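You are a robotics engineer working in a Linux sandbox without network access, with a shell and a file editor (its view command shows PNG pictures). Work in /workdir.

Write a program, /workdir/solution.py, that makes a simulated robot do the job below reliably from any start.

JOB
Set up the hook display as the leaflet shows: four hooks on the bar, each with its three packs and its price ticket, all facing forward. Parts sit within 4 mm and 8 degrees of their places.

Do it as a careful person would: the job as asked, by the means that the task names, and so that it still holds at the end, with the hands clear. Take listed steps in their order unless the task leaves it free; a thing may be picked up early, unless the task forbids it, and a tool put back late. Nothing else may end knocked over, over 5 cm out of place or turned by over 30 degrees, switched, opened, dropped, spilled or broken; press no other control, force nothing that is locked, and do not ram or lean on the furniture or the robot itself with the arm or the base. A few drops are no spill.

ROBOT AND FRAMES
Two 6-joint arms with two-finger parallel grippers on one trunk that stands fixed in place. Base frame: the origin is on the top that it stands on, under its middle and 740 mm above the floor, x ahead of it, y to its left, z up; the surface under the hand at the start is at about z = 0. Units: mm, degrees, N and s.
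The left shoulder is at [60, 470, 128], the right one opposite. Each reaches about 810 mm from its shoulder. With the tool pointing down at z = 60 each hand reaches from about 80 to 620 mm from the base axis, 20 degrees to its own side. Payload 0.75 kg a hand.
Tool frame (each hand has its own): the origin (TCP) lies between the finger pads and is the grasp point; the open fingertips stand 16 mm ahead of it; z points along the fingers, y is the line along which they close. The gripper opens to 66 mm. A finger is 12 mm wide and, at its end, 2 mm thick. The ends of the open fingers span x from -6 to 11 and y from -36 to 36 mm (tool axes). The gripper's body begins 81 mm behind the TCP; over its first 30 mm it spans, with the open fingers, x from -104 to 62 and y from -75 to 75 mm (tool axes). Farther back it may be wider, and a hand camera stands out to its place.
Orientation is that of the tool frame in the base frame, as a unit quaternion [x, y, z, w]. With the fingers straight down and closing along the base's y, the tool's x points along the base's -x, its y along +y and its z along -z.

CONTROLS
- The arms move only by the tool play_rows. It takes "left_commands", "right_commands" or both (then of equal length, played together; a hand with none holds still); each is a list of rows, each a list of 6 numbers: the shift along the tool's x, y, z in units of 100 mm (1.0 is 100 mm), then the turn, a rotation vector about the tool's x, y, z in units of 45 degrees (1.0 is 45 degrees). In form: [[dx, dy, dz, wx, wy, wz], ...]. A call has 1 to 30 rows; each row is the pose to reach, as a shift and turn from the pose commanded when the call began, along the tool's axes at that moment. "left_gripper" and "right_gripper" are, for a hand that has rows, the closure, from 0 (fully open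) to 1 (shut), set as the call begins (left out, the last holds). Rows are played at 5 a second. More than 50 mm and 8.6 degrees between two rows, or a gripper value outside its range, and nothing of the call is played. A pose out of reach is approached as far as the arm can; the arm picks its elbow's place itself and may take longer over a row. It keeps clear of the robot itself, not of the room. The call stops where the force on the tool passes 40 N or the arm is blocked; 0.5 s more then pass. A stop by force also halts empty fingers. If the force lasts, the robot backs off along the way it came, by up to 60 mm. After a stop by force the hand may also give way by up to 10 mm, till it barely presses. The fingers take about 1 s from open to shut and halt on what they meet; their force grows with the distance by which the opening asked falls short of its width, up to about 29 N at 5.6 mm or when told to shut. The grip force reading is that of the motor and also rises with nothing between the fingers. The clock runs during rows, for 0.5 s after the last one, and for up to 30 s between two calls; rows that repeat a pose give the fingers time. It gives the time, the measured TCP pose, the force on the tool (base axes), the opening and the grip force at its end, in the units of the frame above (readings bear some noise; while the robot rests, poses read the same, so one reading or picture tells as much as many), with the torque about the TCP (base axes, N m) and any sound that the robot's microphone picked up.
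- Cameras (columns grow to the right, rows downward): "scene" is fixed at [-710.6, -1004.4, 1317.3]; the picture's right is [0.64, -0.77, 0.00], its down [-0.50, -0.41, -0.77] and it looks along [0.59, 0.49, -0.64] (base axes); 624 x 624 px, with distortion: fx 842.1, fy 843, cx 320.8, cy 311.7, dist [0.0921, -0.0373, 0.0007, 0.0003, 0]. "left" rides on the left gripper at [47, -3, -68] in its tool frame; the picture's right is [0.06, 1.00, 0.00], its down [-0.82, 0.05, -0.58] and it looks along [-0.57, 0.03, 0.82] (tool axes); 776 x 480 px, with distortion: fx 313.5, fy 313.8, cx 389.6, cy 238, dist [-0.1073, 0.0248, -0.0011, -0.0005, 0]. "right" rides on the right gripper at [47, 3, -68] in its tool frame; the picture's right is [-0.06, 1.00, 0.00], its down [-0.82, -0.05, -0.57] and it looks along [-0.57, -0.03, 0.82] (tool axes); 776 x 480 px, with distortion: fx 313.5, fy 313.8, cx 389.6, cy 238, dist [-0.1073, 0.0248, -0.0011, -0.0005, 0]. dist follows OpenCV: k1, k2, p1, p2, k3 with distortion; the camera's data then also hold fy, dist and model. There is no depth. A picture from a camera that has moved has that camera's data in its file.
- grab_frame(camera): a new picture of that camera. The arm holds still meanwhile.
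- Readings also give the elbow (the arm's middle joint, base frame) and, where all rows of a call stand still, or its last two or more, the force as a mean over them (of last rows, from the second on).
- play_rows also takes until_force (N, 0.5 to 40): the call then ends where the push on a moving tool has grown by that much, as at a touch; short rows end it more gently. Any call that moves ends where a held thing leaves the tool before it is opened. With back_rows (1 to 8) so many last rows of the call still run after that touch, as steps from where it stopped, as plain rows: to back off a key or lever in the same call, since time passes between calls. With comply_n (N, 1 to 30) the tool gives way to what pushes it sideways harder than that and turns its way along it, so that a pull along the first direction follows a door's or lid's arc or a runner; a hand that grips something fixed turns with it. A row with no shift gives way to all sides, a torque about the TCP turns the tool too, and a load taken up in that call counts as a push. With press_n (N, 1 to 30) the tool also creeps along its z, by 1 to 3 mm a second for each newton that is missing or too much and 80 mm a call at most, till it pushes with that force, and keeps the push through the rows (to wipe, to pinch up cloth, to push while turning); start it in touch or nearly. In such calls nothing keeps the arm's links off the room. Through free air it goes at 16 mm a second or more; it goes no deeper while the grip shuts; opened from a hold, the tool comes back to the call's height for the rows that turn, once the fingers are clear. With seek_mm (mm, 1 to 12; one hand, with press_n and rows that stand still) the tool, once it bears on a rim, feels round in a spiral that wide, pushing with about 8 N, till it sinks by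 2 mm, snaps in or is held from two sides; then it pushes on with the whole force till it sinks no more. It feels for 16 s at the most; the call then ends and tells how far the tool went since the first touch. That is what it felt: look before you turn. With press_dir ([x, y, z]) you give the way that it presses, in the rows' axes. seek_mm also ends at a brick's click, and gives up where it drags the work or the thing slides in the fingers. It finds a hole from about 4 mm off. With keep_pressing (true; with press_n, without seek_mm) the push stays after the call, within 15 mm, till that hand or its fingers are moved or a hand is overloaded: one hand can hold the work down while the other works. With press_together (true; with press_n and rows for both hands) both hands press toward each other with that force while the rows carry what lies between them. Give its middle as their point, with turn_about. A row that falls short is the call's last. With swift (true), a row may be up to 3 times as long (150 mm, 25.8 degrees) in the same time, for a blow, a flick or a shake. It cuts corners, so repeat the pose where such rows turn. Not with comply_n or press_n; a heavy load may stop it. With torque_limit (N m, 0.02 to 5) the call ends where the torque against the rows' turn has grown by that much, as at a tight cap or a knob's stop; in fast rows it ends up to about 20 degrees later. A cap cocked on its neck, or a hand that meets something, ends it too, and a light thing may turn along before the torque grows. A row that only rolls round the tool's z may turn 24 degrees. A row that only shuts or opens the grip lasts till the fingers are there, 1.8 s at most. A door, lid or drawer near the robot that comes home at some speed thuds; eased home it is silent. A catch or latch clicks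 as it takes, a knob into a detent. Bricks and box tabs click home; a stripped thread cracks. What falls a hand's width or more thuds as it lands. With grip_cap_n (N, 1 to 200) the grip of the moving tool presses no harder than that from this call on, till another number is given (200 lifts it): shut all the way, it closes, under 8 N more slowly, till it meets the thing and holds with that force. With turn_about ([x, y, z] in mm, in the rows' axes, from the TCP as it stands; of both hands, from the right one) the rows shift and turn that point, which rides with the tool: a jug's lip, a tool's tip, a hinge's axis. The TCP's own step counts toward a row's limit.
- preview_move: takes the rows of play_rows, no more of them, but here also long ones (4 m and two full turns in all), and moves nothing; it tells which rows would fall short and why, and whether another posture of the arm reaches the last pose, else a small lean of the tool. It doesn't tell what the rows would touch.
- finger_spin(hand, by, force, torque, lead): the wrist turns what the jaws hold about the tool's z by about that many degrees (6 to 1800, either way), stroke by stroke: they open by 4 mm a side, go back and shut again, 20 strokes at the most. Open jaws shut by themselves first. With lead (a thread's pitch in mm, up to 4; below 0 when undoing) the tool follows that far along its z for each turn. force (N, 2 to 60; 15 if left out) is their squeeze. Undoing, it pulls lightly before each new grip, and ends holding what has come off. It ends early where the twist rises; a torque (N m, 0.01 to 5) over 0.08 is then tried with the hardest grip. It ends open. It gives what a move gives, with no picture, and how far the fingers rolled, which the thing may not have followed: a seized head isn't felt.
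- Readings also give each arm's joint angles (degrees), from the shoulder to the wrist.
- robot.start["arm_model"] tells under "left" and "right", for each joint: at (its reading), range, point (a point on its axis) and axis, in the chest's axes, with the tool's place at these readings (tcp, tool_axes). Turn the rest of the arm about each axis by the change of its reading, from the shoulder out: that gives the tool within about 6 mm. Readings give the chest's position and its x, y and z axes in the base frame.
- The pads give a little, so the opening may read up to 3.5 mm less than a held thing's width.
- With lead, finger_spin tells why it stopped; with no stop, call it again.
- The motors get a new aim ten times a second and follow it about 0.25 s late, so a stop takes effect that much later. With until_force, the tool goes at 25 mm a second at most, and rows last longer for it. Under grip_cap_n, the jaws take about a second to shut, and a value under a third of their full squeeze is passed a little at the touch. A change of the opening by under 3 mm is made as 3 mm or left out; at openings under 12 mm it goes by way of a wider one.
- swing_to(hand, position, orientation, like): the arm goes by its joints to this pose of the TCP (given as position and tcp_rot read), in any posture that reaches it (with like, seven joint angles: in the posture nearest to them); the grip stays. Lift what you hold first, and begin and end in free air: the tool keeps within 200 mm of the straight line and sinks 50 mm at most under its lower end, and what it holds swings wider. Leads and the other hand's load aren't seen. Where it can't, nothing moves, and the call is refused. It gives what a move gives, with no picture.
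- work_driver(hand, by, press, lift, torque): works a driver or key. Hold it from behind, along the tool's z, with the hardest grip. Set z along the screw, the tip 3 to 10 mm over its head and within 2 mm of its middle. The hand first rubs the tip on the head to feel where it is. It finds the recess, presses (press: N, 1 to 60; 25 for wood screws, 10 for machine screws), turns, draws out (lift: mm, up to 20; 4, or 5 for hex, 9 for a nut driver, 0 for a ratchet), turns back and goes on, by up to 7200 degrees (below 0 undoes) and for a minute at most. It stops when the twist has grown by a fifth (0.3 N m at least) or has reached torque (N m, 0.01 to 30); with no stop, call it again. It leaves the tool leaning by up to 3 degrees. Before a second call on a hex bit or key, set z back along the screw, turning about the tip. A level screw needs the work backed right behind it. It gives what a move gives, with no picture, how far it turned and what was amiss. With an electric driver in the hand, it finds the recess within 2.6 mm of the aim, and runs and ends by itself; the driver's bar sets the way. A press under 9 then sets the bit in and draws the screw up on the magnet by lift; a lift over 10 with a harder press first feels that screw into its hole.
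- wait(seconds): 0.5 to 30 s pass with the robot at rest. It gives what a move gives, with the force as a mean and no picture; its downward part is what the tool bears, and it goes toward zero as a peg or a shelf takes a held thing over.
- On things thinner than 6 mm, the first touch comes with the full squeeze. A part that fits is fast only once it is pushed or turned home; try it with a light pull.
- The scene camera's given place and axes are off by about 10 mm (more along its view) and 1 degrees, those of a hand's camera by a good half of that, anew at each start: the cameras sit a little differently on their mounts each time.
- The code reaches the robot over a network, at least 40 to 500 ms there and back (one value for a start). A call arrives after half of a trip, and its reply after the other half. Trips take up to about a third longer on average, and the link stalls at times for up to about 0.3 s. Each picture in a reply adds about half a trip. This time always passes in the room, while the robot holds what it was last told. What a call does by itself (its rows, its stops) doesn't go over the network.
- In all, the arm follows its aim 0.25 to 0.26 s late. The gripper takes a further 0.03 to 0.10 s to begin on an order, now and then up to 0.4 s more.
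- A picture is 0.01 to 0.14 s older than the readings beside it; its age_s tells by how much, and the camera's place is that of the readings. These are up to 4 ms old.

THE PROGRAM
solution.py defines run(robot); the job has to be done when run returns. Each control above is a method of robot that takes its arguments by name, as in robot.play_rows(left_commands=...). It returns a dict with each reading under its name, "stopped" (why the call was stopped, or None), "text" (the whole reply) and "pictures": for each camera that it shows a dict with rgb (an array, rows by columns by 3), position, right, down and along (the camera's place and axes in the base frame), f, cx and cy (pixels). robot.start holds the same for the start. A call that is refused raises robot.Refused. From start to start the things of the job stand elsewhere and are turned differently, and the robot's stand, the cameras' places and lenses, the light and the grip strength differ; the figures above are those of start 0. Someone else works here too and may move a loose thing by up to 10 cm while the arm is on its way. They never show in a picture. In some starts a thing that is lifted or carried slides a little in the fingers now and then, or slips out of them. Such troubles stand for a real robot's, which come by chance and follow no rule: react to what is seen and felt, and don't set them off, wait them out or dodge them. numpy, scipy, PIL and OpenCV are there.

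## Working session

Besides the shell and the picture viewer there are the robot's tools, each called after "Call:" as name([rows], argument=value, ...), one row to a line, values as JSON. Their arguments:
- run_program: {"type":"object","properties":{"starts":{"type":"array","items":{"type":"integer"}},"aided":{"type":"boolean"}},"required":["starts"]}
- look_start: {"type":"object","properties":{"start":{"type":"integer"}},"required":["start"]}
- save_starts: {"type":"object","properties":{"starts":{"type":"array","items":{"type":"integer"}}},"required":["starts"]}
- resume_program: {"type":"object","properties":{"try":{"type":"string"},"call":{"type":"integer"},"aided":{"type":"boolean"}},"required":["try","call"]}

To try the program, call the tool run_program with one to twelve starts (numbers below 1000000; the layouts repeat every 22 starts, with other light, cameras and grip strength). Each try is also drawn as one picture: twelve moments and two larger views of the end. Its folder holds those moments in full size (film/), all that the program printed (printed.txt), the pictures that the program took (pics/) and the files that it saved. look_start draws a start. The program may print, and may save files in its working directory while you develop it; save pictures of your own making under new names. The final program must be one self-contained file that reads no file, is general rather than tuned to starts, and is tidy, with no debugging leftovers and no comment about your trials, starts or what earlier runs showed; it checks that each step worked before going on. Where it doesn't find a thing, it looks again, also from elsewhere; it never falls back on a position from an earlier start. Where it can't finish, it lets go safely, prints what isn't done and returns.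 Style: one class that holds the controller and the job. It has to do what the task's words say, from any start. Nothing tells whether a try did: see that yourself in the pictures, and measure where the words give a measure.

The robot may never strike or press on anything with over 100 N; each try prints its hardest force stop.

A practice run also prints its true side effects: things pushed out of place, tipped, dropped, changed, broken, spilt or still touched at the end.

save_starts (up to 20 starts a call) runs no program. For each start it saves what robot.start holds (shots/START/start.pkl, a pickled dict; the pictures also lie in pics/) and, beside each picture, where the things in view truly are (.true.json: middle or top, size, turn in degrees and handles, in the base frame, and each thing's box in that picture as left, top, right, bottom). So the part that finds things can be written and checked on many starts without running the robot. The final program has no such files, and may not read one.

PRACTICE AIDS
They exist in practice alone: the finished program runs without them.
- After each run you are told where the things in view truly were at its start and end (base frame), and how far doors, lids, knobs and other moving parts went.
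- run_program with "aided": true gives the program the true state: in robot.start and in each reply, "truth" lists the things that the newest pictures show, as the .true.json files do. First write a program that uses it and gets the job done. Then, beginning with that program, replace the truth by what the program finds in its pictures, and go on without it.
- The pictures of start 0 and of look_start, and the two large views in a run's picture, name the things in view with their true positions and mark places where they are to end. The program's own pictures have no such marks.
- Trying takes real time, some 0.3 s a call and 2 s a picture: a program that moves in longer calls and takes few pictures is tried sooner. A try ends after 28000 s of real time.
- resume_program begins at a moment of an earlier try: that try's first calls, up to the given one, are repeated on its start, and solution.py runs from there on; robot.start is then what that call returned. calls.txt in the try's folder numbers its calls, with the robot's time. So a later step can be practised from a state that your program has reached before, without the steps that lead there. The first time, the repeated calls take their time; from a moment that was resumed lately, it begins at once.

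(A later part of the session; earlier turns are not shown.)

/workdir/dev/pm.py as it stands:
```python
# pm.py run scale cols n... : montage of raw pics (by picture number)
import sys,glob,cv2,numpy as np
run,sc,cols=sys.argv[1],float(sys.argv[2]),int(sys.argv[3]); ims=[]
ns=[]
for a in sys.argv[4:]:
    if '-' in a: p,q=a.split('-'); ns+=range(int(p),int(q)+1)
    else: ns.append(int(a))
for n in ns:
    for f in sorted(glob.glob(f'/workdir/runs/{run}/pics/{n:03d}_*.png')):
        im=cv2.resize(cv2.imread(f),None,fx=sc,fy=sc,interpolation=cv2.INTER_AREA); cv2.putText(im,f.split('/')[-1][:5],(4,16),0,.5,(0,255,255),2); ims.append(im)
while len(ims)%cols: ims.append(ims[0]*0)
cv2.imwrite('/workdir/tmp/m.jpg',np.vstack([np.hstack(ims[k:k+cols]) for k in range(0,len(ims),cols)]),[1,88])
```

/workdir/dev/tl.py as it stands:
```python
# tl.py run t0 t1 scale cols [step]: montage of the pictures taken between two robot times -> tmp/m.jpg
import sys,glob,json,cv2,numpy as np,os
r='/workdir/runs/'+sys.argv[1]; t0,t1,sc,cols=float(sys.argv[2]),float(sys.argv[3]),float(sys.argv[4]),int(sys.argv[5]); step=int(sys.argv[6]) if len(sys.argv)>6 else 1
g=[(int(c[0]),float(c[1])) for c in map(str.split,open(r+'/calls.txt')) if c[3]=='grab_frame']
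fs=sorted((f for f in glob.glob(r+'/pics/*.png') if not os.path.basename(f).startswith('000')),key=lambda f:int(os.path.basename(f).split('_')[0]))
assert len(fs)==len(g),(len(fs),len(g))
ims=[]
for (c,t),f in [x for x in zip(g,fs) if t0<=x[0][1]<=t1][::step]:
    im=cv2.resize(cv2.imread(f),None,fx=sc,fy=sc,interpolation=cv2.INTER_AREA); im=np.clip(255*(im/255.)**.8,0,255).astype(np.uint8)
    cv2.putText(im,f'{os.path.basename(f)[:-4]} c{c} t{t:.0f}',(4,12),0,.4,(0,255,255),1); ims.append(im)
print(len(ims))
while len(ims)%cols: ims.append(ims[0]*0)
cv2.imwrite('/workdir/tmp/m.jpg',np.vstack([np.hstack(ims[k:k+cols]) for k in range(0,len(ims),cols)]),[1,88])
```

View /workdir/tmp/m.jpg

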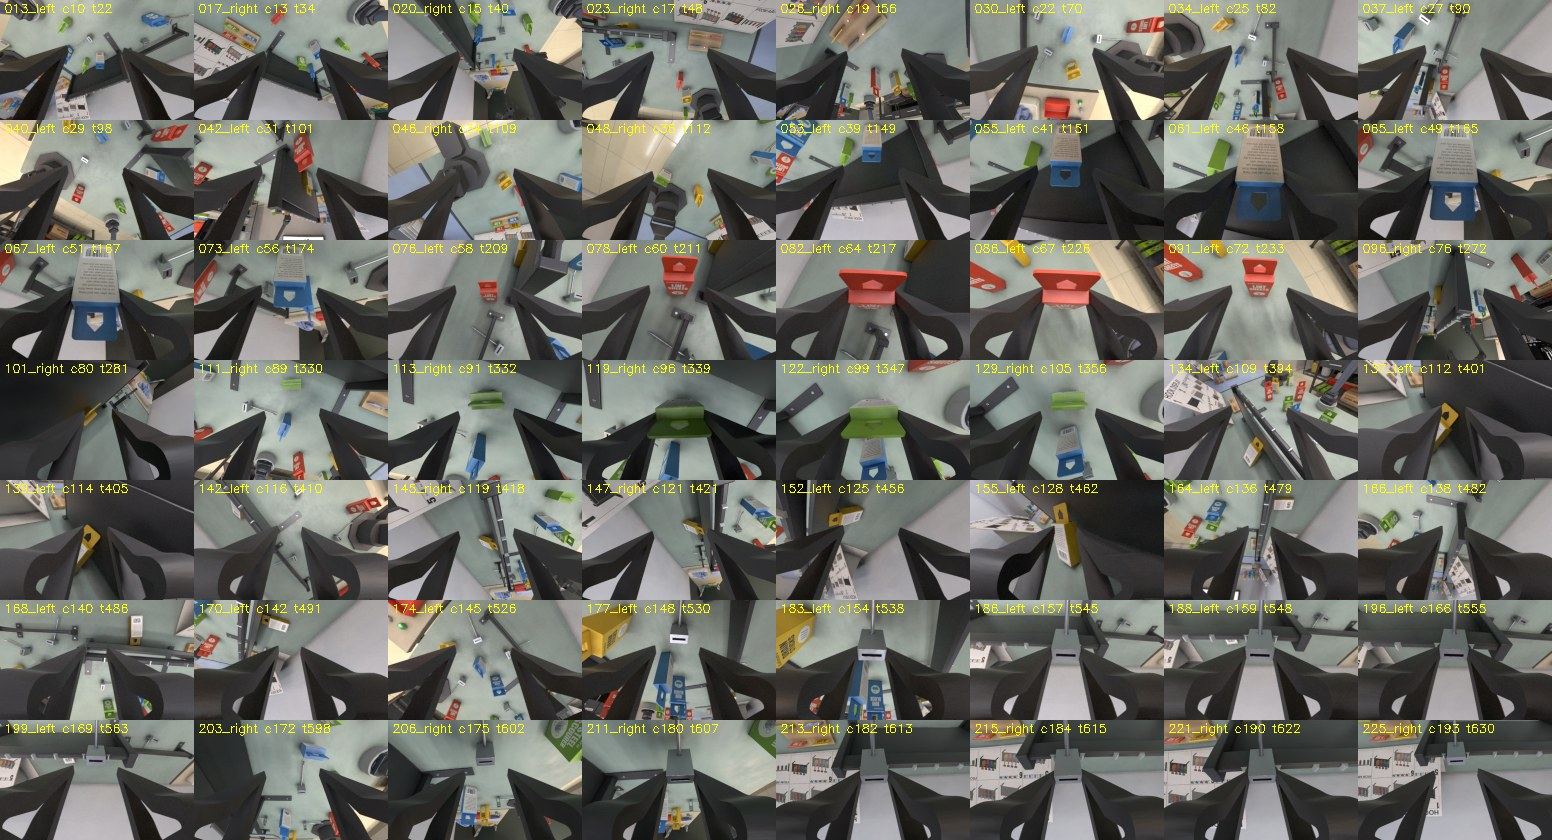

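```bash
cd /workdir && sed -n 74,142p runs/049_start147/calls.txt | tr '\n' ';' | sed 's/ s play_rows/p/g; s/ s grab_frame/G/g'; python dev/pm.py 049_start147 0.5 4 96 101 134 137 139 145 147 152 155 164 168 170; cp tmp/m.jpg tmp/m2.jpg; python dev/tl.py 049_start147 1400 1830 0.3 6
```

```text
74 267.5p;75 271.6p;76 271.8G;77 273.9p;78 279.5p;79 280.8p;80 280.9G;81 283.9p;82 284.8p;83 285.7p;84 288.8p;85 318.5p;86 323.5p;87 328.1p;88 329.4p;89 329.6G;90 332.1p;91 332.2G;92 334.2p;93 335.1p;94 337.2p;95 338.4p;96 338.6G;97 344.0p;98 346.9p;99 347.0G;100 349.2p;101 350.3p;102 351.7p;103 354.1p;104 355.7p;105 355.9G;106 388.5p;107 389.5p;108 393.6p;109 393.8G;110 396.2p;111 400.8p;112 401.0G;113 404.6p;114 404.7G;115 410.3p;116 410.5G;117 414.4p;118 417.9p;119 418.1G;120 420.6p;121 420.7G;122 448.2p;123 451.4p;124 455.4p;125 455.5G;126 457.6p;127 462.0p;128 462.1G;129 464.6p;130 466.5p;131 468.1p;132 470.2 s wait;133 471.5p;134 476.6p;135 478.4p;136 478.6G;137 481.6p;138 481.8G;139 486.0p;140 486.2G;141 491.3p;142 491.4G;44
```

View /workdir/tmp/m2.jpg

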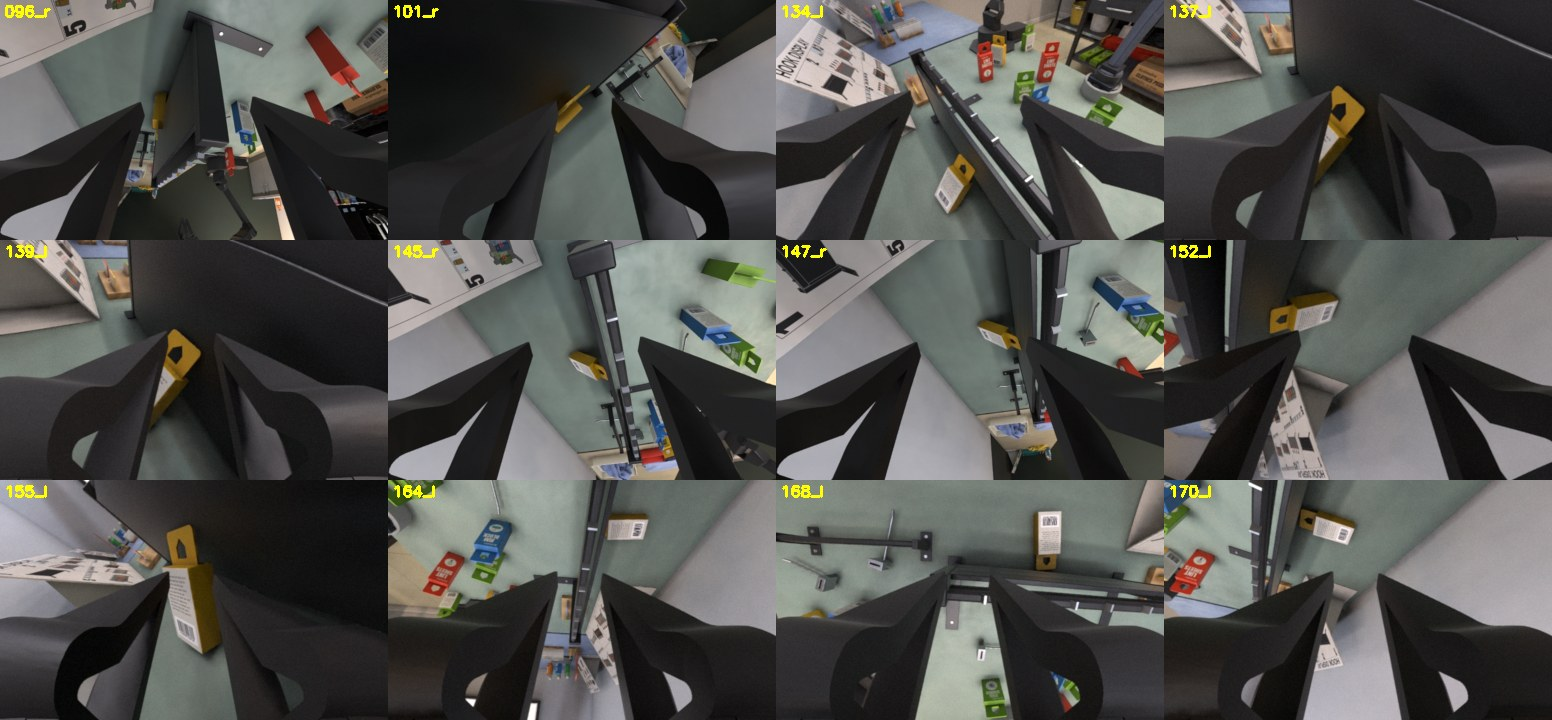

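View /workdir/tmp/m.jpg

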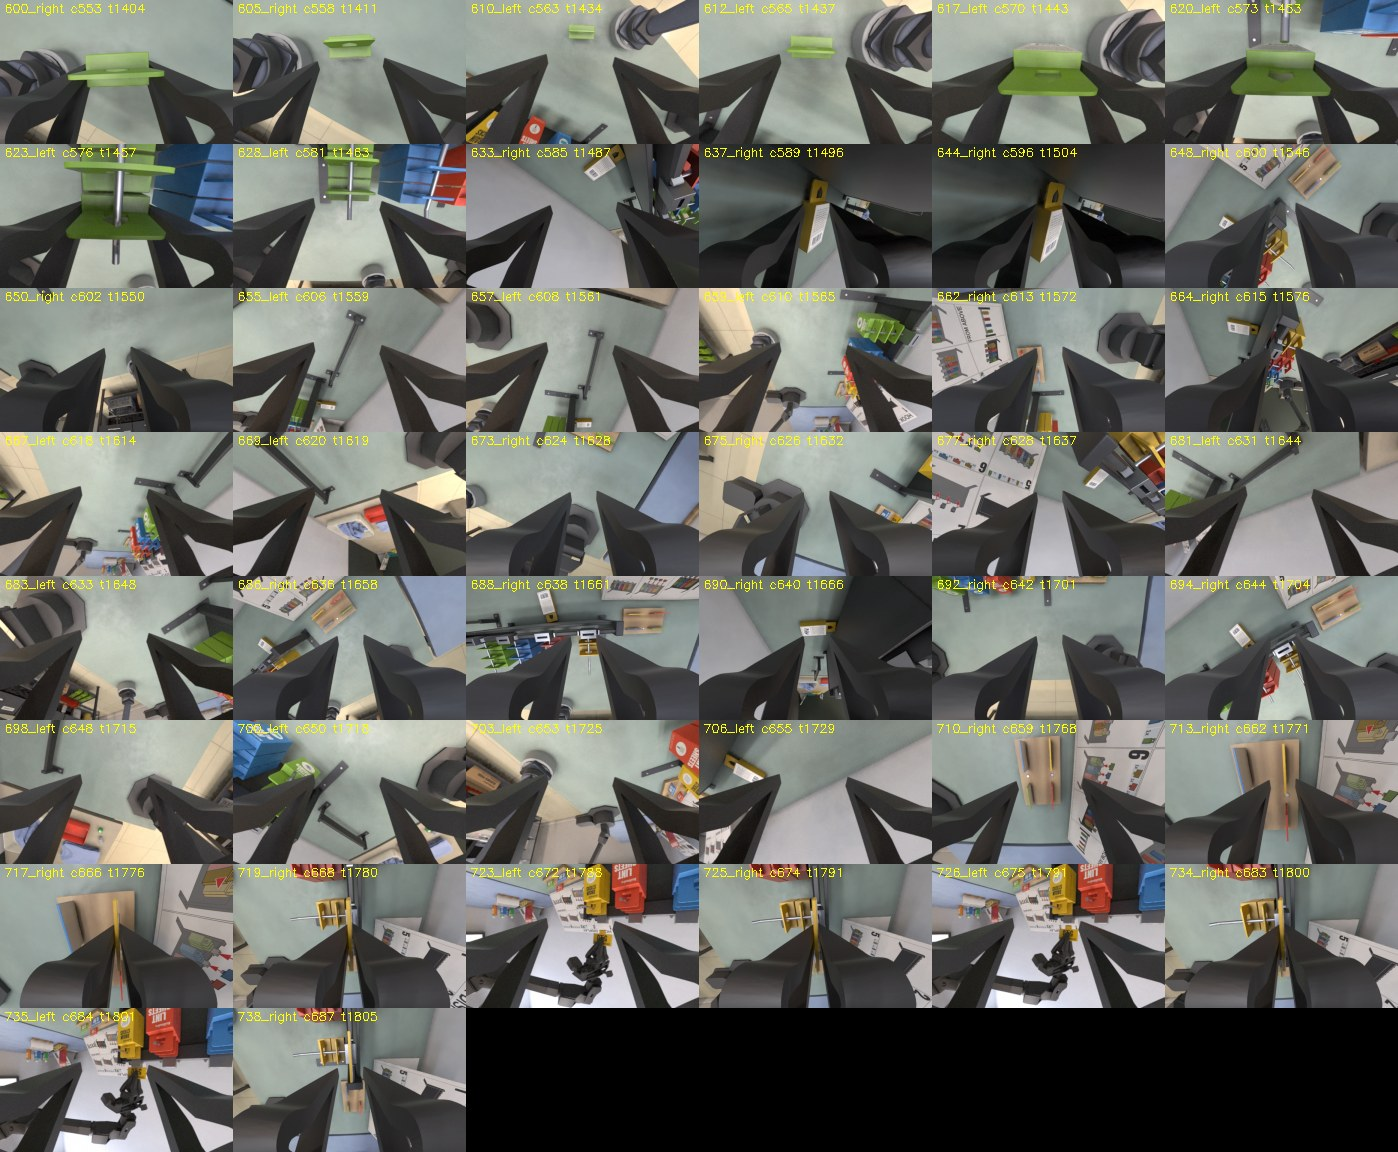

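```bash
cd /workdir && python dev/tl.py 049_start150 1380 1600 0.25 8; cp tmp/m.jpg tmp/m2.jpg;  python dev/tl.py 049_start149 1300 2700 0.25 8 4
```

```text
35
36
```

View /workdir/tmp/m2.jpg

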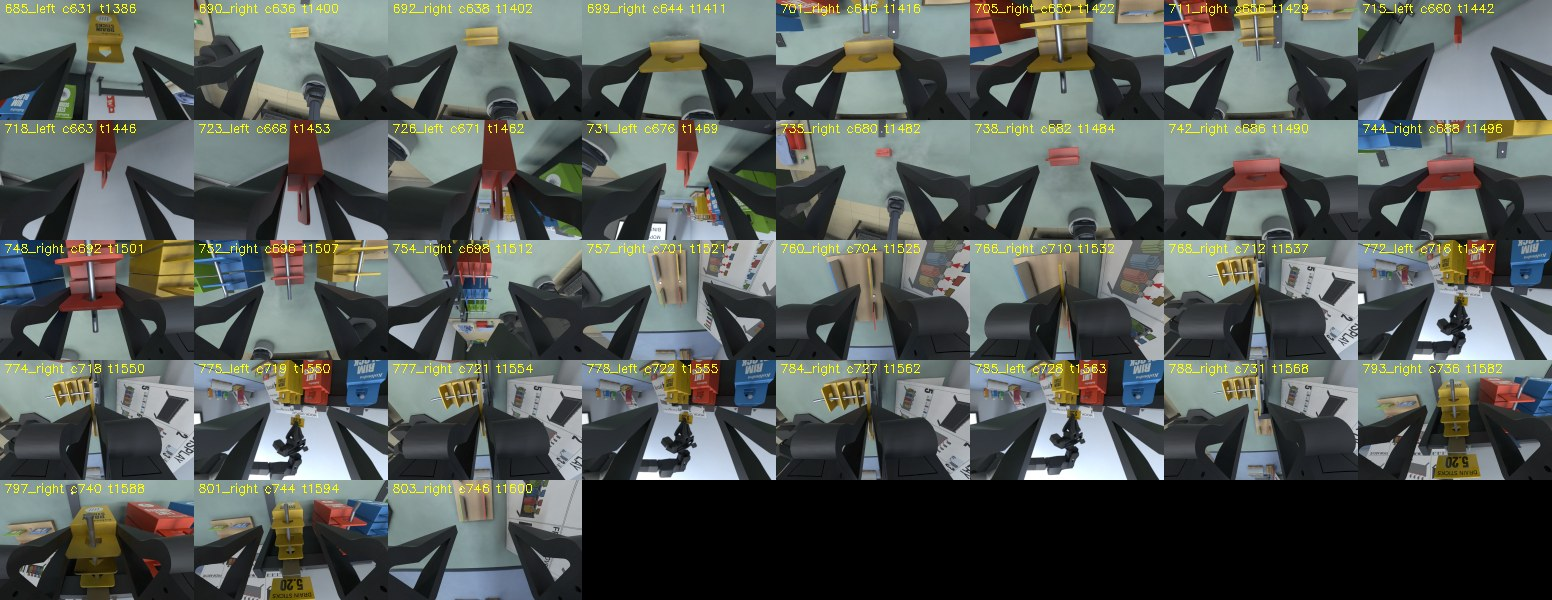

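View /workdir/tmp/m.jpg

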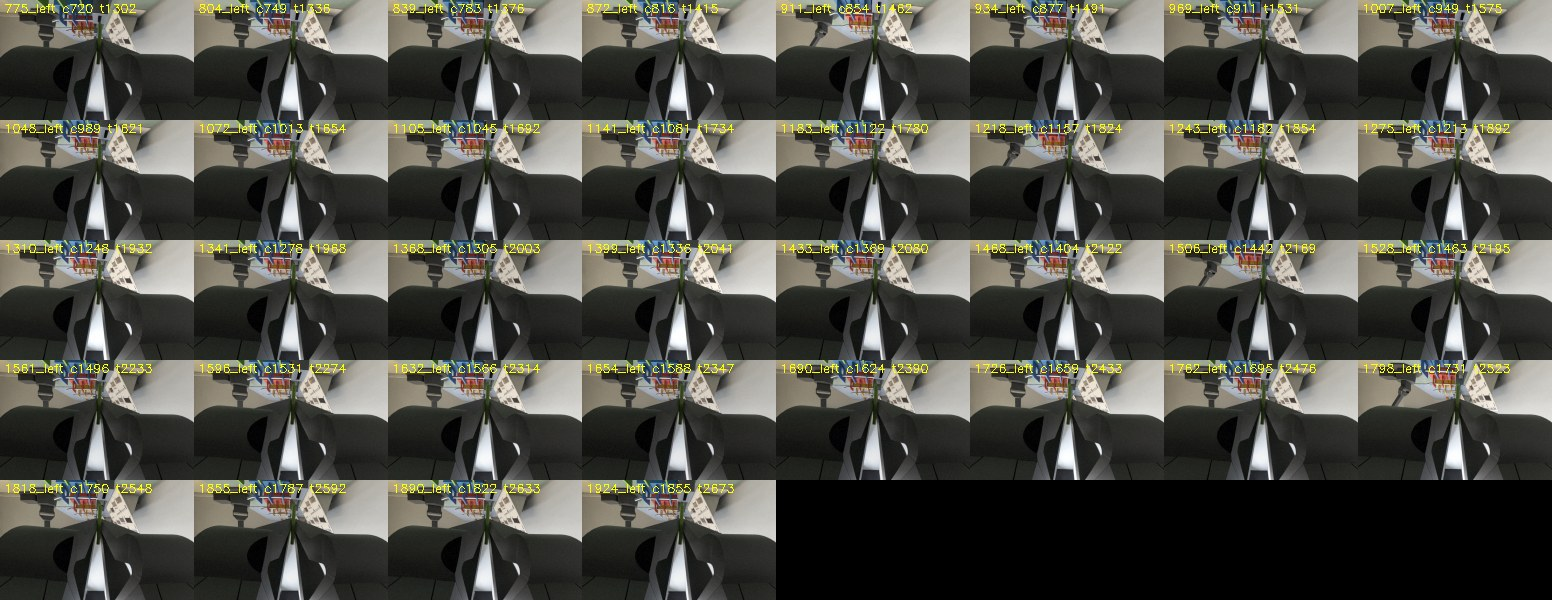

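```bash
cd /workdir && python dev/tl.py 049_start150 1600 1830 0.25 8; cp tmp/m.jpg tmp/m2.jpg;  python dev/tl.py 049_start149 1180 1310 0.4 5
```

```text
38
24
```

View /workdir/tmp/m2.jpg

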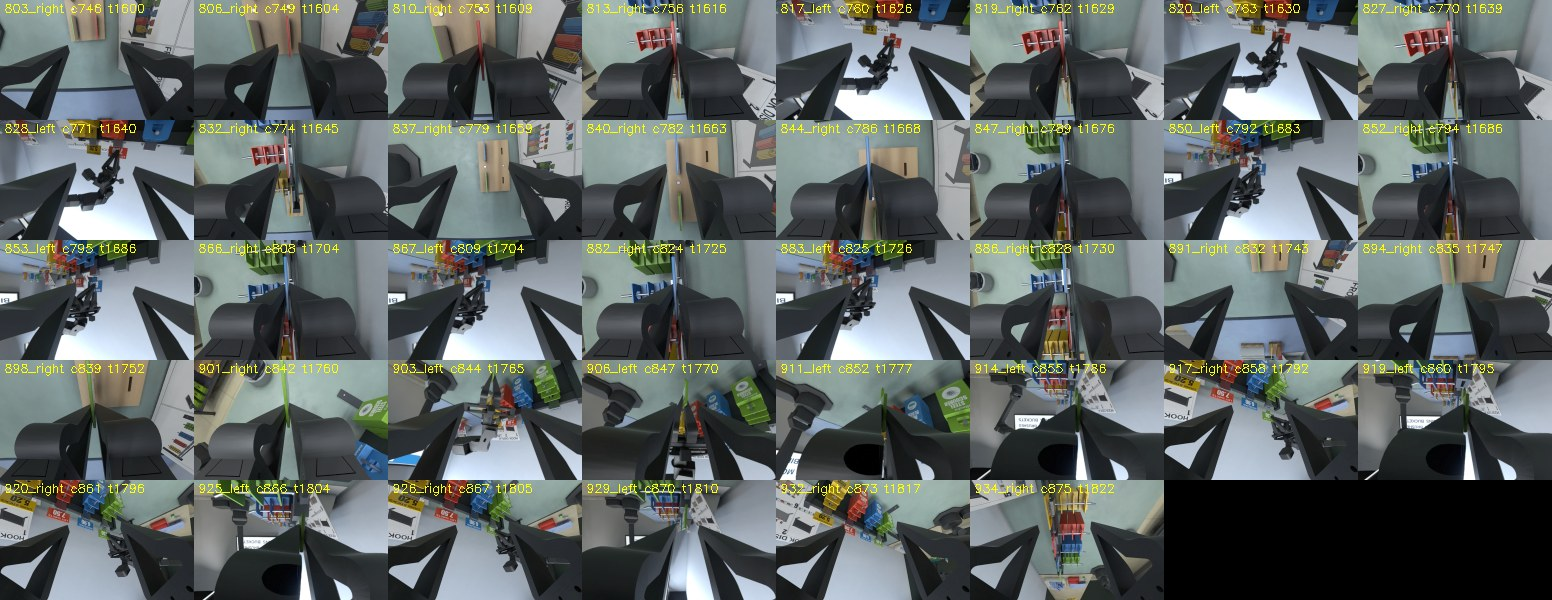

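View /workdir/tmp/m.jpg

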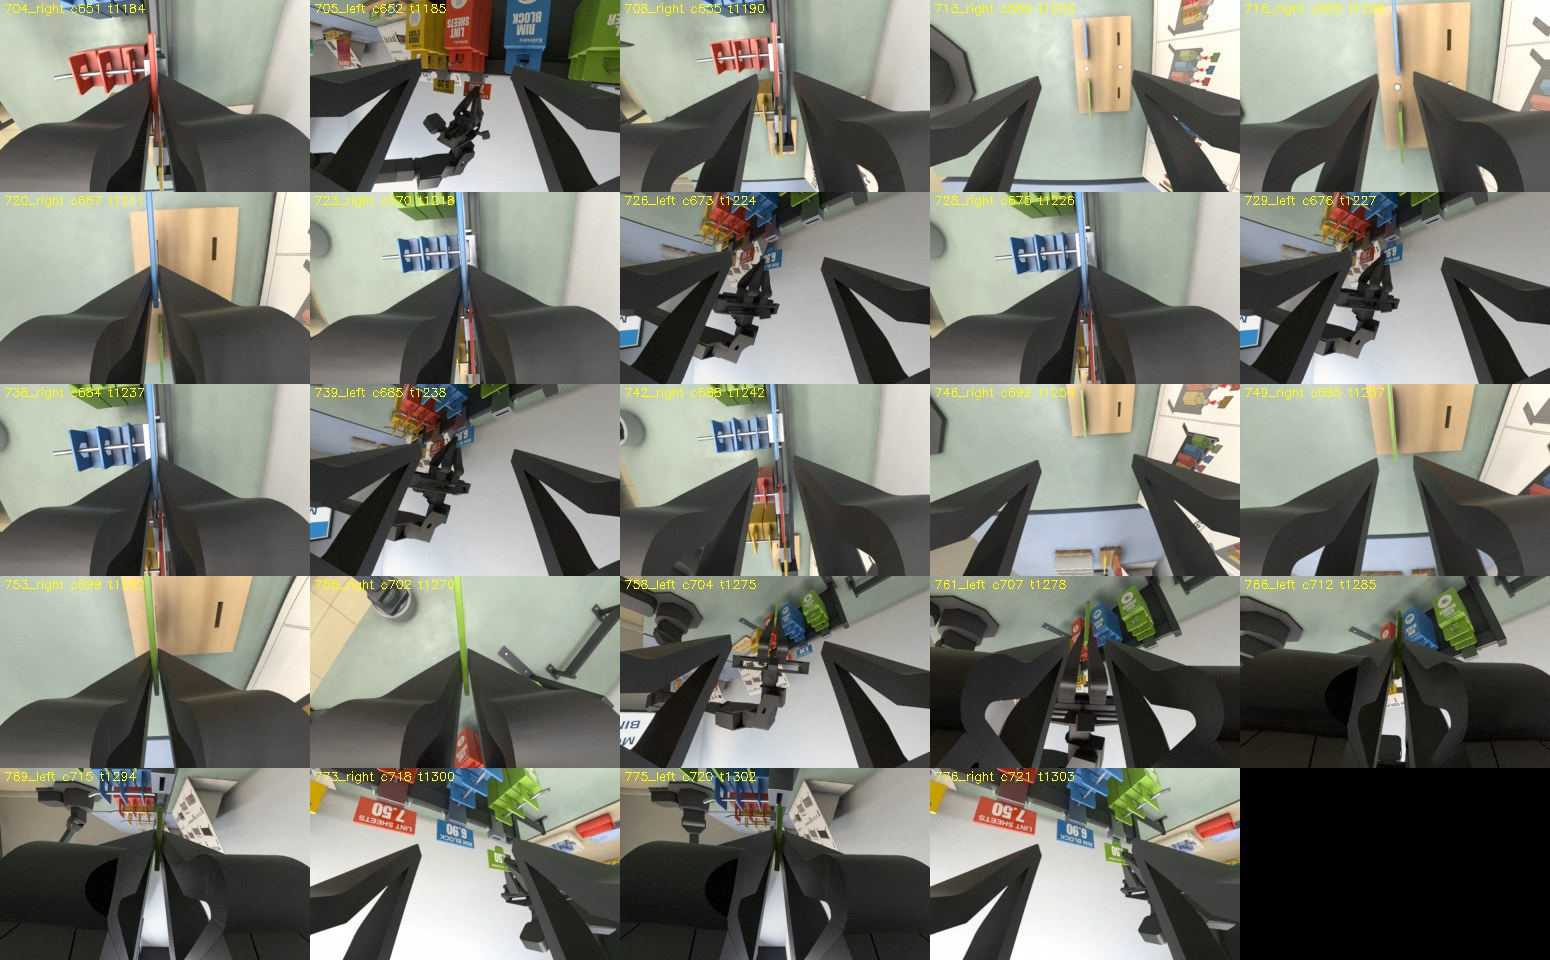

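```bash
cd /workdir && sed -n 205,405p src/b_things.py
```

```text
    of it that matters in fitting it, and the play (mm and degrees) that it has once it is fitted."""

    def __init__(self, name, colour, shape, rests, grips, holds, *, squeezes, point, play):
        self.name, self.colour, self.shape, self.holds = name, colour, shape, holds
        self.squeezes, self.point, self.play = squeezes, np.array(point, float), np.array(play)
        self.rests = np.array([grounded(shape, turn(Y * pitch) @ turn(X * roll)) for roll, pitch in rests])
        self.skin, self.normals = shape.skin(500)
        self.printed = np.zeros(len(self.skin), bool)
        real = np.flatnonzero(shape.real)
        self.sample = real[np.argsort(shape.rank[real])[:300 if colour is None else 130]]
        room = Room([Body(shape, pose(Z * 1000))])
        self.grips = [grip for grip in grips if room.clear(hand(shifted(grip.tool, Z * 1000), grip.opening), 4)]
        self.firm = [grip for grip in self.grips if grip.cost < FIRM]

    def squeeze(self, grip):
        """How hard the fingers may press: one force for a thin wall, one for anything else."""
        return self.squeezes[bool(grip.width > 6)]

    def __str__(self):
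        return ' '.join(filter(None, (self.colour, self.name)))


def hook_kind():
    around = range(-180, 180, 15)
    grips = (fan((0, 0, 12), 5.5, Y, 30, 0, range(-20, 56, 5)) + fan((0, 0, 5), 3, Y, 30, 0.5, around)
             + fan((0, 0, 6), 5, X, 2 * PLATE, 1, around))
    for a in range(0, 360, 30):
        grips += fan(on_prong(30), 6, turn(X * a) @ Y, 5.2, 2.5, (-30, 0, 30), turn(X * a) @ -Z)
    holds = [Hold((-3, 0, -9), (3, 0, 9), Y, 30, 14), Hold((0, -7, -9), (0, 7, 9), X, 2 * PLATE, 40),
             Hold(on_prong(12), PRONG[1], None, 5.2, 55), Hold(PRONG[1], PRONG[1:].mean(0), None, 5.2, 45)]
    return Kind('hook', None, HOOK, [(0, -8.7), (0, 0), (90, 0), (-90, 0), (180, -13), (0, 48), (0, 90)], grips, holds,
                squeezes=(200, 200), point=(0, 0, -12), play=(0.5, 2, 0.2, 0.3, 0.8, 1))


def pack_kind(colour):
    width, height = PACK_SIZES[colour]
    around, half = range(-120, 121, 15), width / 2
    grips = (fan((0, 0, -6), 8, Y, width, 0.3, range(-40, 41, 5)) + fan((0, 0, -16), 6, Y, width, 0, around)
             + fan((0, 0, -14), 8, X, 26, 1, around))
    for side in (1, -1):
        grips += fan((0, side * (half - 9), 26), 7, X, 2, 3, range(-60, 61, 15))
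        grips += fan((0, side * (half - 10), -16), 6, X, 26, 1.2, [side * a for a in range(45, 121, 15)])
    holds = [Hold((0, 9 - half, 8), (0, half - 9, 25), X, 2, 52), Hold((-5, 0, 42 - height), (5, 0, -9), Y, width, 12),
             Hold((0, 13 - half, 42 - height), (0, half - 13, -9), X, 26, 25)]
    kind = Kind('pack', colour, pack_shape(width, height), [(0, 0), (0, 90), (90, 0)], grips, holds,
                squeezes=(18, 12), point=Z * HANG, play=(3, 2, 0.6, 2, 0.6, 2))
    kind.printed = (abs(kind.normals[:, 0]) > 0.9) & (kind.skin[:, 2] < 0)
    return kind


def ticket_kind(colour):
    grips = [grip for y in (0, -17, 17) for grip in fan((0, y, 17), 8, X, 3, abs(y) / 40, range(-60, 61, 10))]
    for y, side, a in itertools.product((-22, 22), (1, -1), range(-60, 61, 15)):
        depth = (1.3 - 5 * abs(math.sin(math.radians(a)))) / math.cos(math.radians(a))
        grips += fan((0, y, 16.5), depth, Z, 33, 3 + abs(a) / 40, [a], X * side)
    for side in (1, -1):
        grips += fan((0, side * 21, 13), 6, X, 3, 2.5, range(side * 90, side * 226, side * 15))
    holds = [Hold((0, -24, 6), (0, 24, 27), X, 3, 15)]
    kind = Kind('ticket', colour, ticket_shape(), [(0, 90), (0, 0), (90, 0), (180, 0)], grips, holds,
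                squeezes=(200, 7), point=(0, 0, -13), play=(0.6, 1.5, 0.4, 0.6, 2, 2))
    kind.printed = (abs(kind.normals[:, 0]) > 0.9) & (kind.skin[:, 2] > 0)
    return kind


HOOKS = hook_kind()
PACKS = {colour: pack_kind(colour) for colour in COLOURS}
TICKETS = {colour: ticket_kind(colour) for colour in COLOURS}
COUNTS = {HOOKS: 4, **{kind: 3 for kind in PACKS.values()}, **{kind: 1 for kind in TICKETS.values()}}


class Part(Body):
    """A hook, pack or ticket."""

    def __init__(self, kind, at):
        super().__init__(kind.shape, at)
        self.kind = kind
        self.slot = None  # its place on the display, once it is there
        self.front = 0.0  # evidence that the printed front is where its pose says
        self.nearest = np.inf  # distance of the picture that its pose comes from
        self.seen = -1  # number of the last picture that showed it
        self.doubt_left = 1.0  # falls as pictures bear it out
        self.reachable = False  # known to stay within reach while the display fills
        self.stuck = False  # where it has to be dug out
        self.grips = []  # those found for where it is now, beyond the usual ones
        self.snags = []  # grips that failed there
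        self.allowance = 0  # how much less room than usual the arm has to do with there
        self.looks, self.moves, self.searches, self.failures = 0, 0, 0, 0

    def surroundings(self):
        """Some points just off its surface."""
        return apply(self.pose, (self.kind.skin + 2 * self.kind.normals)[::len(self.kind.skin) // 12])

    def shows_face(self, camera, least=0.35):
        """Whether a camera at some pose sees its front or back, rather than its edge."""
        return abs(unit(camera[:3, 3] - self.middle) @ self.pose[:3, 0]) > least

    def leave(self, slot):
        """Notes that it was put down, in a slot or on the table."""
        self.slot, self.nearest, self.reachable, self.stuck = slot, np.inf, False, False
        self.grips, self.snags, self.searches, self.allowance = [], [], 0, 0
        self.moves += 1
        if slot:
            slot.part = self
            slot.sightings.clear()

    def question(self):
        """Has it looked at again before it is believed."""
        self.doubt_left, self.looks = 0.5, 0

    def misgiving(self, grip):
        """What a grip costs for being like those that failed."""
        return sum(3 * max((np.sum(grip.tool[:3, :3] * snag.tool[:3, :3]) - 1) / 2, 0) ** 8 for snag in self.snags)

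    @property
    def placed(self):
        return self.slot is not None and self.slot.kind is self.kind and self.pose[0, 0] > 0

    @property
    def flat(self):
        """Whether it is a ticket that lies flat on the table."""
        return self.kind.name == 'ticket' and self.middle[2] < 7

    @property
    def trusted(self):
        return self.doubt_left < 0.25 or self.looks > 4

    @property
    def unsure(self):
        return not self.trusted or self.kind.colour is not None and self.front < 0.6 and self.looks < 4


class Slot:
    """A place on the display. Those of packs and tickets belong to that of a hook."""

    def __init__(self, kind, place, name, hook=None):
        self.kind, self.name, self.hook = kind, name, hook
        self.place = np.array(place, float)  # for a hook on the table, else on the hook
        self.part = None
        self.visited = False  # by a hand with a part for it
        self.sightings = collections.deque(maxlen=5)  # the part's poses in the latest good pictures
        self.failures, self.adjustments = 0, 0

    @property
    def filled(self):
        return self.part is not None and self.part.placed

    @property
    def nominal(self):
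        return pose(self.place + (self.hook.place if self.hook else 0))

    def rest(self):
        """The pose in which its part comes to rest, on its hook as that now hangs."""
        if self.hook is None:
            return pose(self.place + (-0.4, 0, 0), turn(Y * -1.9))
        at = (self.hook.part.pose if self.hook.part else self.hook.rest()) @ pose(self.place)
        return pose(np.r_[self.nominal[0, 3], at[1:3, 3]]) if self.kind.name == 'pack' else at

    def way(self):
        """The poses that a part passes on its way in."""
        if self.hook is None:
            return [pose(self.place + step) for step in ((-24, 0, 25), (-0.5, 0, 22), (0, 0, 0))]
        if self.kind.name == 'ticket':
            return [self.rest() @ pose(Z * rise) for rise in (30, 18, 0)]
        tip, bend = apply(self.hook.part.pose if self.hook.part else self.hook.rest(), [PRONG[2], PRONG[1]])
        end = self.rest()[:3, 3]
        return [pose(point) for point in (tip - (20, 0, 13), tip - Z * 13, bend - Z * 14, end + Z * 6, end + Z * 2)]

    def record(self, at):
        """Notes a pose in which its part was seen. One unlike those before calls for more looks."""
        self.sightings.append(at)
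        if np.linalg.norm((difference(at, self.nominal, self.kind.shape.middle) - self.error())[:3]) > 3.5:
            self.part.question()

    def error(self):
        """Shift and turn of its part from where it belongs, as the latest pictures agree on it."""
        return np.median([difference(at, self.nominal, self.kind.shape.middle)
                          for at in self.sightings or [self.part.pose]], axis=0)

    @property
    def done(self):
        return self.filled and (np.linalg.norm(self.error().reshape(2, 3), axis=1) < TOLERANCE).all()

    def astray(self, covered):
        """Whether its part should be set right. Until it is covered by what comes after it, that
        is so when it is near the limits; a hook has to leave most of the tolerance to its packs."""
        error = self.error()
        if self.kind is HOOKS:
            return error[2] > 1 or not covered and abs(error[1]) > 1.1
        if self.kind.name == 'pack':
            return abs(error[0]) > (2.7 if covered else 1.8) or abs(error[5]) > TOLERANCE[1] - 1
        return error[2] > 3 or np.linalg.norm(error[3:]) > TOLERANCE[1] - 0.5


def display_slots(origin):
    """All places in the leaflet's steps: hooks, three rounds of packs, tickets."""
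    hooks = [Slot(HOOKS, origin + (0, y, BAR_TOP), f'hook {k + 1}') for k, y in enumerate(NOTCHES)]
    steps = [[Slot(PACKS[colour], on_prong(ahead) - Z * HANG, f'{colour} pack {k + 1}', hook)
              for colour, hook in zip(COLOURS, hooks)] for k, ahead in enumerate(PACK_PLACES)]
    tickets = [Slot(TICKETS[colour], (0, 0, 16), f'{colour} ticket', hook) for colour, hook in zip(COLOURS, hooks)]
    return [hooks] + steps + [tickets]
```

```bash
cd /workdir && sed -n 40,345p src/d_bench.py
```

```text
        share, at = max(found, key=lambda entry: entry[0])
        return (wrist + (at[:3, 3] - wrist) @ at[:3, :3]) * [1, 1, 0] if share > 0.55 else None

    def missing(self):
        """The kinds of which too few parts are known for sure."""
        return [kind for kind, count in COUNTS.items() if sum(p.kind is kind and p.trusted for p in self.parts) < count]

    def loose(self):
        return [part for part in self.parts if not part.placed]

    def covered(self, slot):
        """Whether a part hangs on a slot's hook, or a pack in front of its pack."""
        return any(other.filled and (other.hook is slot or other.hook and other.kind is slot.kind
                                     and other.place[0] < slot.place[0]) for other in self.slots)

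    def is_open(self, slot):
        """Whether a slot is empty and can be filled."""
        return not slot.filled and (slot.hook is None or slot.hook.filled and not self.covered(slot))

    def astray(self):
        """The slots whose parts should be set right, first those that make room for the others."""
        slots = [slot for slot in self.slots
                 if slot.filled and slot.adjustments < 3 and slot.astray(self.covered(slot))]
        return sorted(slots, key=lambda slot: np.sign(slot.error()[0]) * slot.nominal[0, 3])

    def doubt_all(self):
        """Has every part looked at once more, and every slot that was given up tried once more."""
        for part in self.parts:
            part.doubt_left, part.looks = 0.26, 2
        for slot in self.slots:
            slot.failures = min(slot.failures, 4)

    def start_over(self, slots):
        """Has the parts for some slots, which could not be filled, searched for anew all over the table."""
        for part in self.loose():
            if any(slot.kind is part.kind for slot in slots):
                self.forget(part)
        for slot in slots:
            slot.failures += 2
        self.unseen[:] = 1

    def things(self, *without):
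        """All bodies but the arms, what they hold, and those named."""
        without += tuple(arm.load for arm in self.arms)
        return [body for body in self.fixed + self.parts if body not in without]

    def obstacles(self, *without):
        """The same, and the spaces that a hand has to stay out of."""
        return self.things(*without) + self.bounds

    def lasting(self, part):
        """The obstacles, other than a part, that cannot be cleared away."""
        return [body for body in self.obstacles(part)
                if body not in self.parts or body.slot or body.kind.name == 'ticket']

    def beyond(self, part):
        """The space on the other side of the panel, for a part that is close to it."""
        x, y, _ = part.middle - self.origin
        return [Body(SIDES[bool(x > 15)], self.stand.pose)] if abs(x) < 150 and abs(y) < 190 and not part.slot else []

    def on_table(self, points):
        return ((points[..., :2] > self.corners[0] + 5) & (points[..., :2] < self.corners[1] - 5)).all(-1)

    def forget(self, part):
        self.parts.remove(part)
        if part.slot:
            part.slot.part = None
        distance = np.linalg.norm((self.cells - part.middle)[:, :2], axis=1)
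        self.unseen = np.maximum(self.unseen, np.exp(-(distance / (150 if part.trusted else 50)) ** 2))

    def study(self, view, arm):
        """Learns from a picture where the camera and the things are."""
        bodies = self.things()
        for other in self.arms:
            bodies += other.bodies()[-2:] if other is arm else other.bodies()
        self.locate(view, arm, bodies)
        if view.located:
            self.locate_fixtures(view, bodies)
        for other in self.arms:
            if other is not arm and other.load:
                self.watch(view, other)
        for part in sorted(self.parts, key=lambda p: np.linalg.norm(p.middle - view.eye)):
            if part in bodies and not self.review(view, part, bodies):
                self.forget(part)
                bodies.remove(part)
        if self.missing():
            puzzling = self.discover(view, bodies)
            self.unseen *= 1 - self.coverage(view, self.cells, bodies) * np.where(
                view.read(puzzling, view.project(self.cells)[0]), 0.5, 0.97)
        missing = self.missing()
        for part in [p for p in self.parts if p in bodies and not p.trusted and p.kind not in missing]:
            self.forget(part)
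        if not missing:
            self.unseen[:] = 0.02

    def find_in_hand(self, view, arm):
        """Measures how the load sits between the fingers, where it may have turned or slid down.
        A ticket that is held by its faces shows only its edge, and so only how its plane lies."""
        own = copy.copy(view)
        own.pose = arm.mount
        bodies = [Body(body.shape, inverse(arm.tool) @ body.pose) for body in self.things()]
        part, grip, best, found = copy.copy(arm.load), arm.grip, 0.4, None
        part.pivot = apply(grip.tool, FINGERTIP - 6 * Z)
        searches = [(0, [2, 0.7, 2, 1.5, 3, 1.5]), (0, [4, 1, 6, 3, 10, 3]), (0, [7, 2, 10, 10, 25, 10])]
        searches += [(slide, [3, 1, 5, 2, 6, 2]) for slide in (12, 22, 32, 42)]
        if part.kind.name == 'ticket' and grip.width < 6:
            searches = [(0, [0.01, 0.5, 0.01, 1, 0.01, 1])]
        for level, (slide, spread) in enumerate(searches):
            for share in (0, 1, 0.5) if grip.hold else (0,):
                if level < 2 or best < 0.75:
                    part.pose = shifted(inverse(between(grip.tool, grip.other, share)), arm.tool[2, :3] * -slide)
                    hunt(own, part.loosen(spread), [part], bodies)
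                    share, match = self.judge(own, part, bodies)
                    if share > 0.1 and match - 0.04 * min(level, 2) > best:
                        best, found = match - 0.04 * min(level, 2), part.pose
        if found is not None:
            part.pose = found
            self.read_print(own, part, bodies)
            grip.tool, arm.load.front, arm.load.seen = inverse(part.pose), part.front, view.number

    def watch(self, view, arm):
        """Measures an arm's load, which may have swung round in the fingers, in a picture that the other
        hand took. The outline of a ticket's face fits in several ways, so its colour has to decide."""
        part, bodies, guess = arm.load, self.things() + arm.bodies()[1:], copy.copy(arm.load)
        before, across, best = part.pose, abs(arm.tool[:3, 1]), (0, 0)
        slop = 0.5 if view.located and arm.view.located else 3
        card = part.kind.name == 'ticket' and part.shows_face(view.pose)
        if self.judge(view, part, bodies)[0] < 0.3:
            return
        for size, swing in [(1.5, 0)] + [(7, swing) for swing in (0, 25, -25, 50, -50, 75, -75, 100, -100)]:
            spread = np.r_[size * np.sqrt(1 - across ** 2) + slop, 1.5 * size * across + 0.7 + slop / 2]
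            guess.pose = nudged(before, np.r_[0, 0, 0, arm.tool[:3, 1] * swing], apply(arm.tool, FINGERTIP))
            hunt(view, guess.loosen(spread), [guess], bodies)
            for at in (guess.pose, guess.pose @ HEADSTAND) if card else (guess.pose,):
                guess.pose = at
                share, match = self.judge(view, guess, bodies)
                match -= 0.05 * (np.linalg.norm(difference(at, before)[3:]) > 20)
                facing, seen, pixels = view.sees(guess, part.kind.skin, part.kind.normals, bodies)
                painted = (view.read(view.tint[part.kind.colour], pixels[seen]).sum() / max(facing.sum(), 1)
                           if card else 0)
                if share > 0.25 and match > 0.58 and match + painted > best[0]:
                    best, part.pose, part.seen = (match + painted, match), at, view.number
                    arm.grip.tool = inverse(at) @ arm.tool
            if best[1] > 0.72 and not card:
                break

    def locate(self, view, arm, bodies):
        """Finds the camera's true pose from the stand, if enough of that is in sight."""
        marks = [self.stand] + [self.fixtures[name] for name in ('rail', 'rack') if self.leeway[name][:2].max() < 2]
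        in_sight = sum(view.support(mark, bodies)[1] for mark in marks)
        if in_sight < 70:
            return
        slopes = arm.error_slopes(arm.read)
        spread = np.hypot(1.5 * np.sqrt(np.diag(slopes @ arm.errors.doubt @ slopes.T)), [1.5] * 3 + [0.3] * 3)
        view.pivot = inverse(arm.mount)[:3, 3]
        view.loosen(spread)
        support = hunt(view, view, marks, bodies, tries=2)
        stray = np.linalg.norm(difference(view.pose, view.anchor, view.pivot) / spread)
        view.located = support > 0.55 and stray < 5
        if view.located:
            arm.calibrate(view.pose @ inverse(arm.mount), view.doubt)
            arm.misses = 0
        else:
            view.pose = view.anchor
            arm.misses += in_sight > 230
        view.spread = None

    def locate_fixtures(self, view, bodies):
        """Narrows down where the rail, the ticket rack and the leaflet stand."""
        for name, body in self.fixtures.items():
            leeway, before = self.leeway[name], body.pose
            if leeway[:2].max() > 1.5 and view.support(body, bodies)[1] > 90:
                if hunt(view, body.loosen(leeway), [body], bodies) > 0.7:
                    blur = np.sqrt(np.diag(view.doubt))[:3].max() * np.array([1, 1, 0, 0, 0, 0.2])
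                    self.leeway[name] = np.minimum(leeway, 3 * np.sqrt(np.diag(body.doubt)) + blur + 0.3)
                else:
                    body.pose = before
                body.spread = None

    @staticmethod
    def coverage(view, points, bodies):
        """How well a view shows each point: 1 near and in plain sight, 0 hidden."""
        pixels, depth = view.project(points)
        seen = (depth > 40) & (abs(pixels - view.centre) < view.centre * [0.85, 0.88]).all(1)
        worth = np.clip((700 - np.linalg.norm(points - view.eye, axis=1)) / 250, 0, 1) * seen
        seen = worth > 0
        worth[seen] *= ~view.hidden(points[seen], bodies)
        return worth

    @staticmethod
    def judge(view, part, bodies):
        """The share of a part that is in sight, and how well (0 to 1) the picture bears it out.
        One that is known to be there may have lost its colour in a sheen."""
        kind = part.kind
        facing, seen, pixels = view.sees(part, kind.skin, kind.normals, bodies)
        if seen.sum() < 8:
            return 0.0, 0.0
        points, found = view.agreement(part, bodies)
        support = found.sum() / max(len(found), 1)
        if kind.colour:
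            paint = view.read((view.tint if kind.name == 'pack' else view.paint)[kind.colour], pixels)
            expected = np.where(kind.printed & (kind.name == 'pack'), 0.7, 1)
            painted = max(paint[which].sum() / (expected[which].sum() + 0.5) for which in (seen, seen & ~kind.printed))
            strictly = min(support + 0.1, painted + (0.05 if kind.name == 'pack' else 0.45),
                           (support + min(painted, 1)) / 2 + 0.05)
            support = max(strictly, support - 0.2) if part.trusted else strictly
        else:
            head = found[apply(inverse(part.pose), points)[:, 0] > -PLATE - 1]
            support = min(support, (head.sum() + 3) / (len(head) + 3) + 0.15)
        return seen.sum() / facing.sum() * min(len(found) / 25, 1), support

    def review(self, view, part, bodies):
        """Follows a known part in a new picture. False if it is not there any more."""
        distance = np.linalg.norm(part.middle - view.eye)
        if distance > 650 or view.project(part.middle)[1] < 0:
            return True
        share, _ = self.judge(view, part, bodies)
        if share < (0.08 if distance < 220 and part.nearest == np.inf else 0.3):
            return True
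        before, results = part.pose, []
        if part.slot:
            rest = part.slot.rest() @ (HALF_TURN if before[0, 0] < 0 else np.eye(4))
            anchors = [(shifted(rest, (before - rest)[:3, 3] * (part.kind.play[:3] > 1.5)), part.kind.play)]
        else:
            anchors = [(rest, np.array([4, 4, 1.2, 1, 1, 3.5])) for rest in self.rests_near(part)]
        if not anchors or part.slot:
            anchors.append((before, np.array([3, 3, 3, 4, 4, 4])))
        for widely, (anchor, spread) in itertools.product((False, True), anchors):
            if results and max(results)[0] > (0.6 if part.slot else 0.7 if widely else 1):
                break
            part.pose = anchor
            if not widely:
                fit([view], [part.loosen(spread)], bodies, (min(3 + 900 / distance, 9), 4, 2, 2))
            elif share > 0.45 and distance < 500:
                hunt(view, part.loosen(1.7 * spread), [part], bodies)
            else:
                break
            share, match = self.judge(view, part, bodies)
            results.append((match - 0.05 * widely - 0.06 * (anchor is before), len(results), share, match, part.pose))
        share, match, found = max(results)[2:]
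        part.pose, part.spread = before, None
        range_ = distance / max(share, 0.1)
        if match > 0.55:
            if range_ < 1.3 * part.nearest + 60:
                part.pose, part.nearest = found, range_
                part.pose = view.surfaced(part) if part.kind.name == 'ticket' else found
            if part.front < 1 or not part.placed:
                self.read_print(view, part, bodies)
            part.seen = view.number
            part.doubt_left *= 1 - 0.85 * np.clip((match - 0.5) * 4, 0, 1) * np.clip((750 - range_) / 350, 0, 1)
            if part.placed and view.located and range_ < 550:
                part.slot.record(found)
        if not part.trusted and part.slot is None:
            toppled = part.kind.name == 'pack' and part.pose[2, 2] < 0.9  # it fits into a standing one's outline
            return match > (0.72 if toppled else 0.6) or share < 0.6 or range_ > 1.2 * part.nearest
        if match > 0.4 or share < 0.75 or distance > 450:
            return True
        if part.slot and part.trusted:
            part.question()
            return True
        return False

    def floor(self, point):
        """The shift from the table up to what lies under a point."""
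        rack = self.fixtures['rack']
        return pose(RACK.high * Z * (abs(apply(inverse(rack.pose), point)) < RACK.high)[:2].all())

    def sockets(self):
        return [self.fixtures['rack'].pose @ pose(place) for place in RACK_SOCKETS]

    def rests_near(self, part):
        """The poses that look much like that of a part and in which it would rest on the table or in the rack."""
        ticket = part.kind.name == 'ticket'
        likenesses = [part.pose] + [part.pose @ HEADSTAND] * ticket
        found = [at for socket in self.sockets() for at in (socket, socket @ HALF_TURN)
                 if ticket and any(np.linalg.norm(difference(at, like)) < 14 for like in likenesses)]
        if found:
            return found
        twins = (np.eye(4), HALF_TURN)[:2 if part.kind.colour else 1]
        for like, rest, twin in itertools.product(likenesses, part.kind.rests, twins):
            rest = self.floor(part.middle) @ rest @ twin
            if angle(rest[2, :3], like[2, :3]) < 13 and abs(rest[2, 3] - like[2, 3]) < 10:
                spin = like[:3, :3] @ rest[:3, :3].T
                at = pose(rotation=turn(Z * bearing(spin[:2, 0] + spin[1::-1, 1] * [1, -1]))) @ rest
                at = shifted(at, difference(like, at, part.shape.middle)[:3] * [1, 1, 0])
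                if not any(np.allclose(at, other) for other in found):
                    found.append(at)
        return found

    @staticmethod
    def read_print(view, part, bodies):
        """Tells a part's coloured front from its pale back, and turns its pose round if need be.
        A sheen can make the front pale, and a like part close by can colour the back."""
        kind = part.kind
        if kind.colour is None or any(gap(part.shape, part.pose, body.shape, body.pose, 6) < 6
                                      for body in bodies if body.shape is part.shape and body is not part):
            return
        face = kind.skin[kind.printed]
        inner = kind.printed & ((kind.skin > face.min(0) + 5) & (kind.skin < face.max(0) - 5))[:, 1:].all(1)
        _, seen, pixels = view.sees(part, kind.skin[inner], kind.normals[inner], bodies, 0.05)
        if seen.sum() > 15:
            paint, even = (view.tint, 0.25) if kind.name == 'pack' else (view.paint, 0.12)
            painted = np.clip(view.read(paint[kind.colour], pixels[seen]).mean() / even - 1, -0.5, 1)
            narrow, wide = sorted(cv2.minAreaRect(pixels[seen].astype(np.float32))[1])
            part.front -= kind.normals[inner][seen][0, 0] * painted * np.clip((narrow - 3) * wide / 600, 0, 2)
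        if part.front < 0:
```

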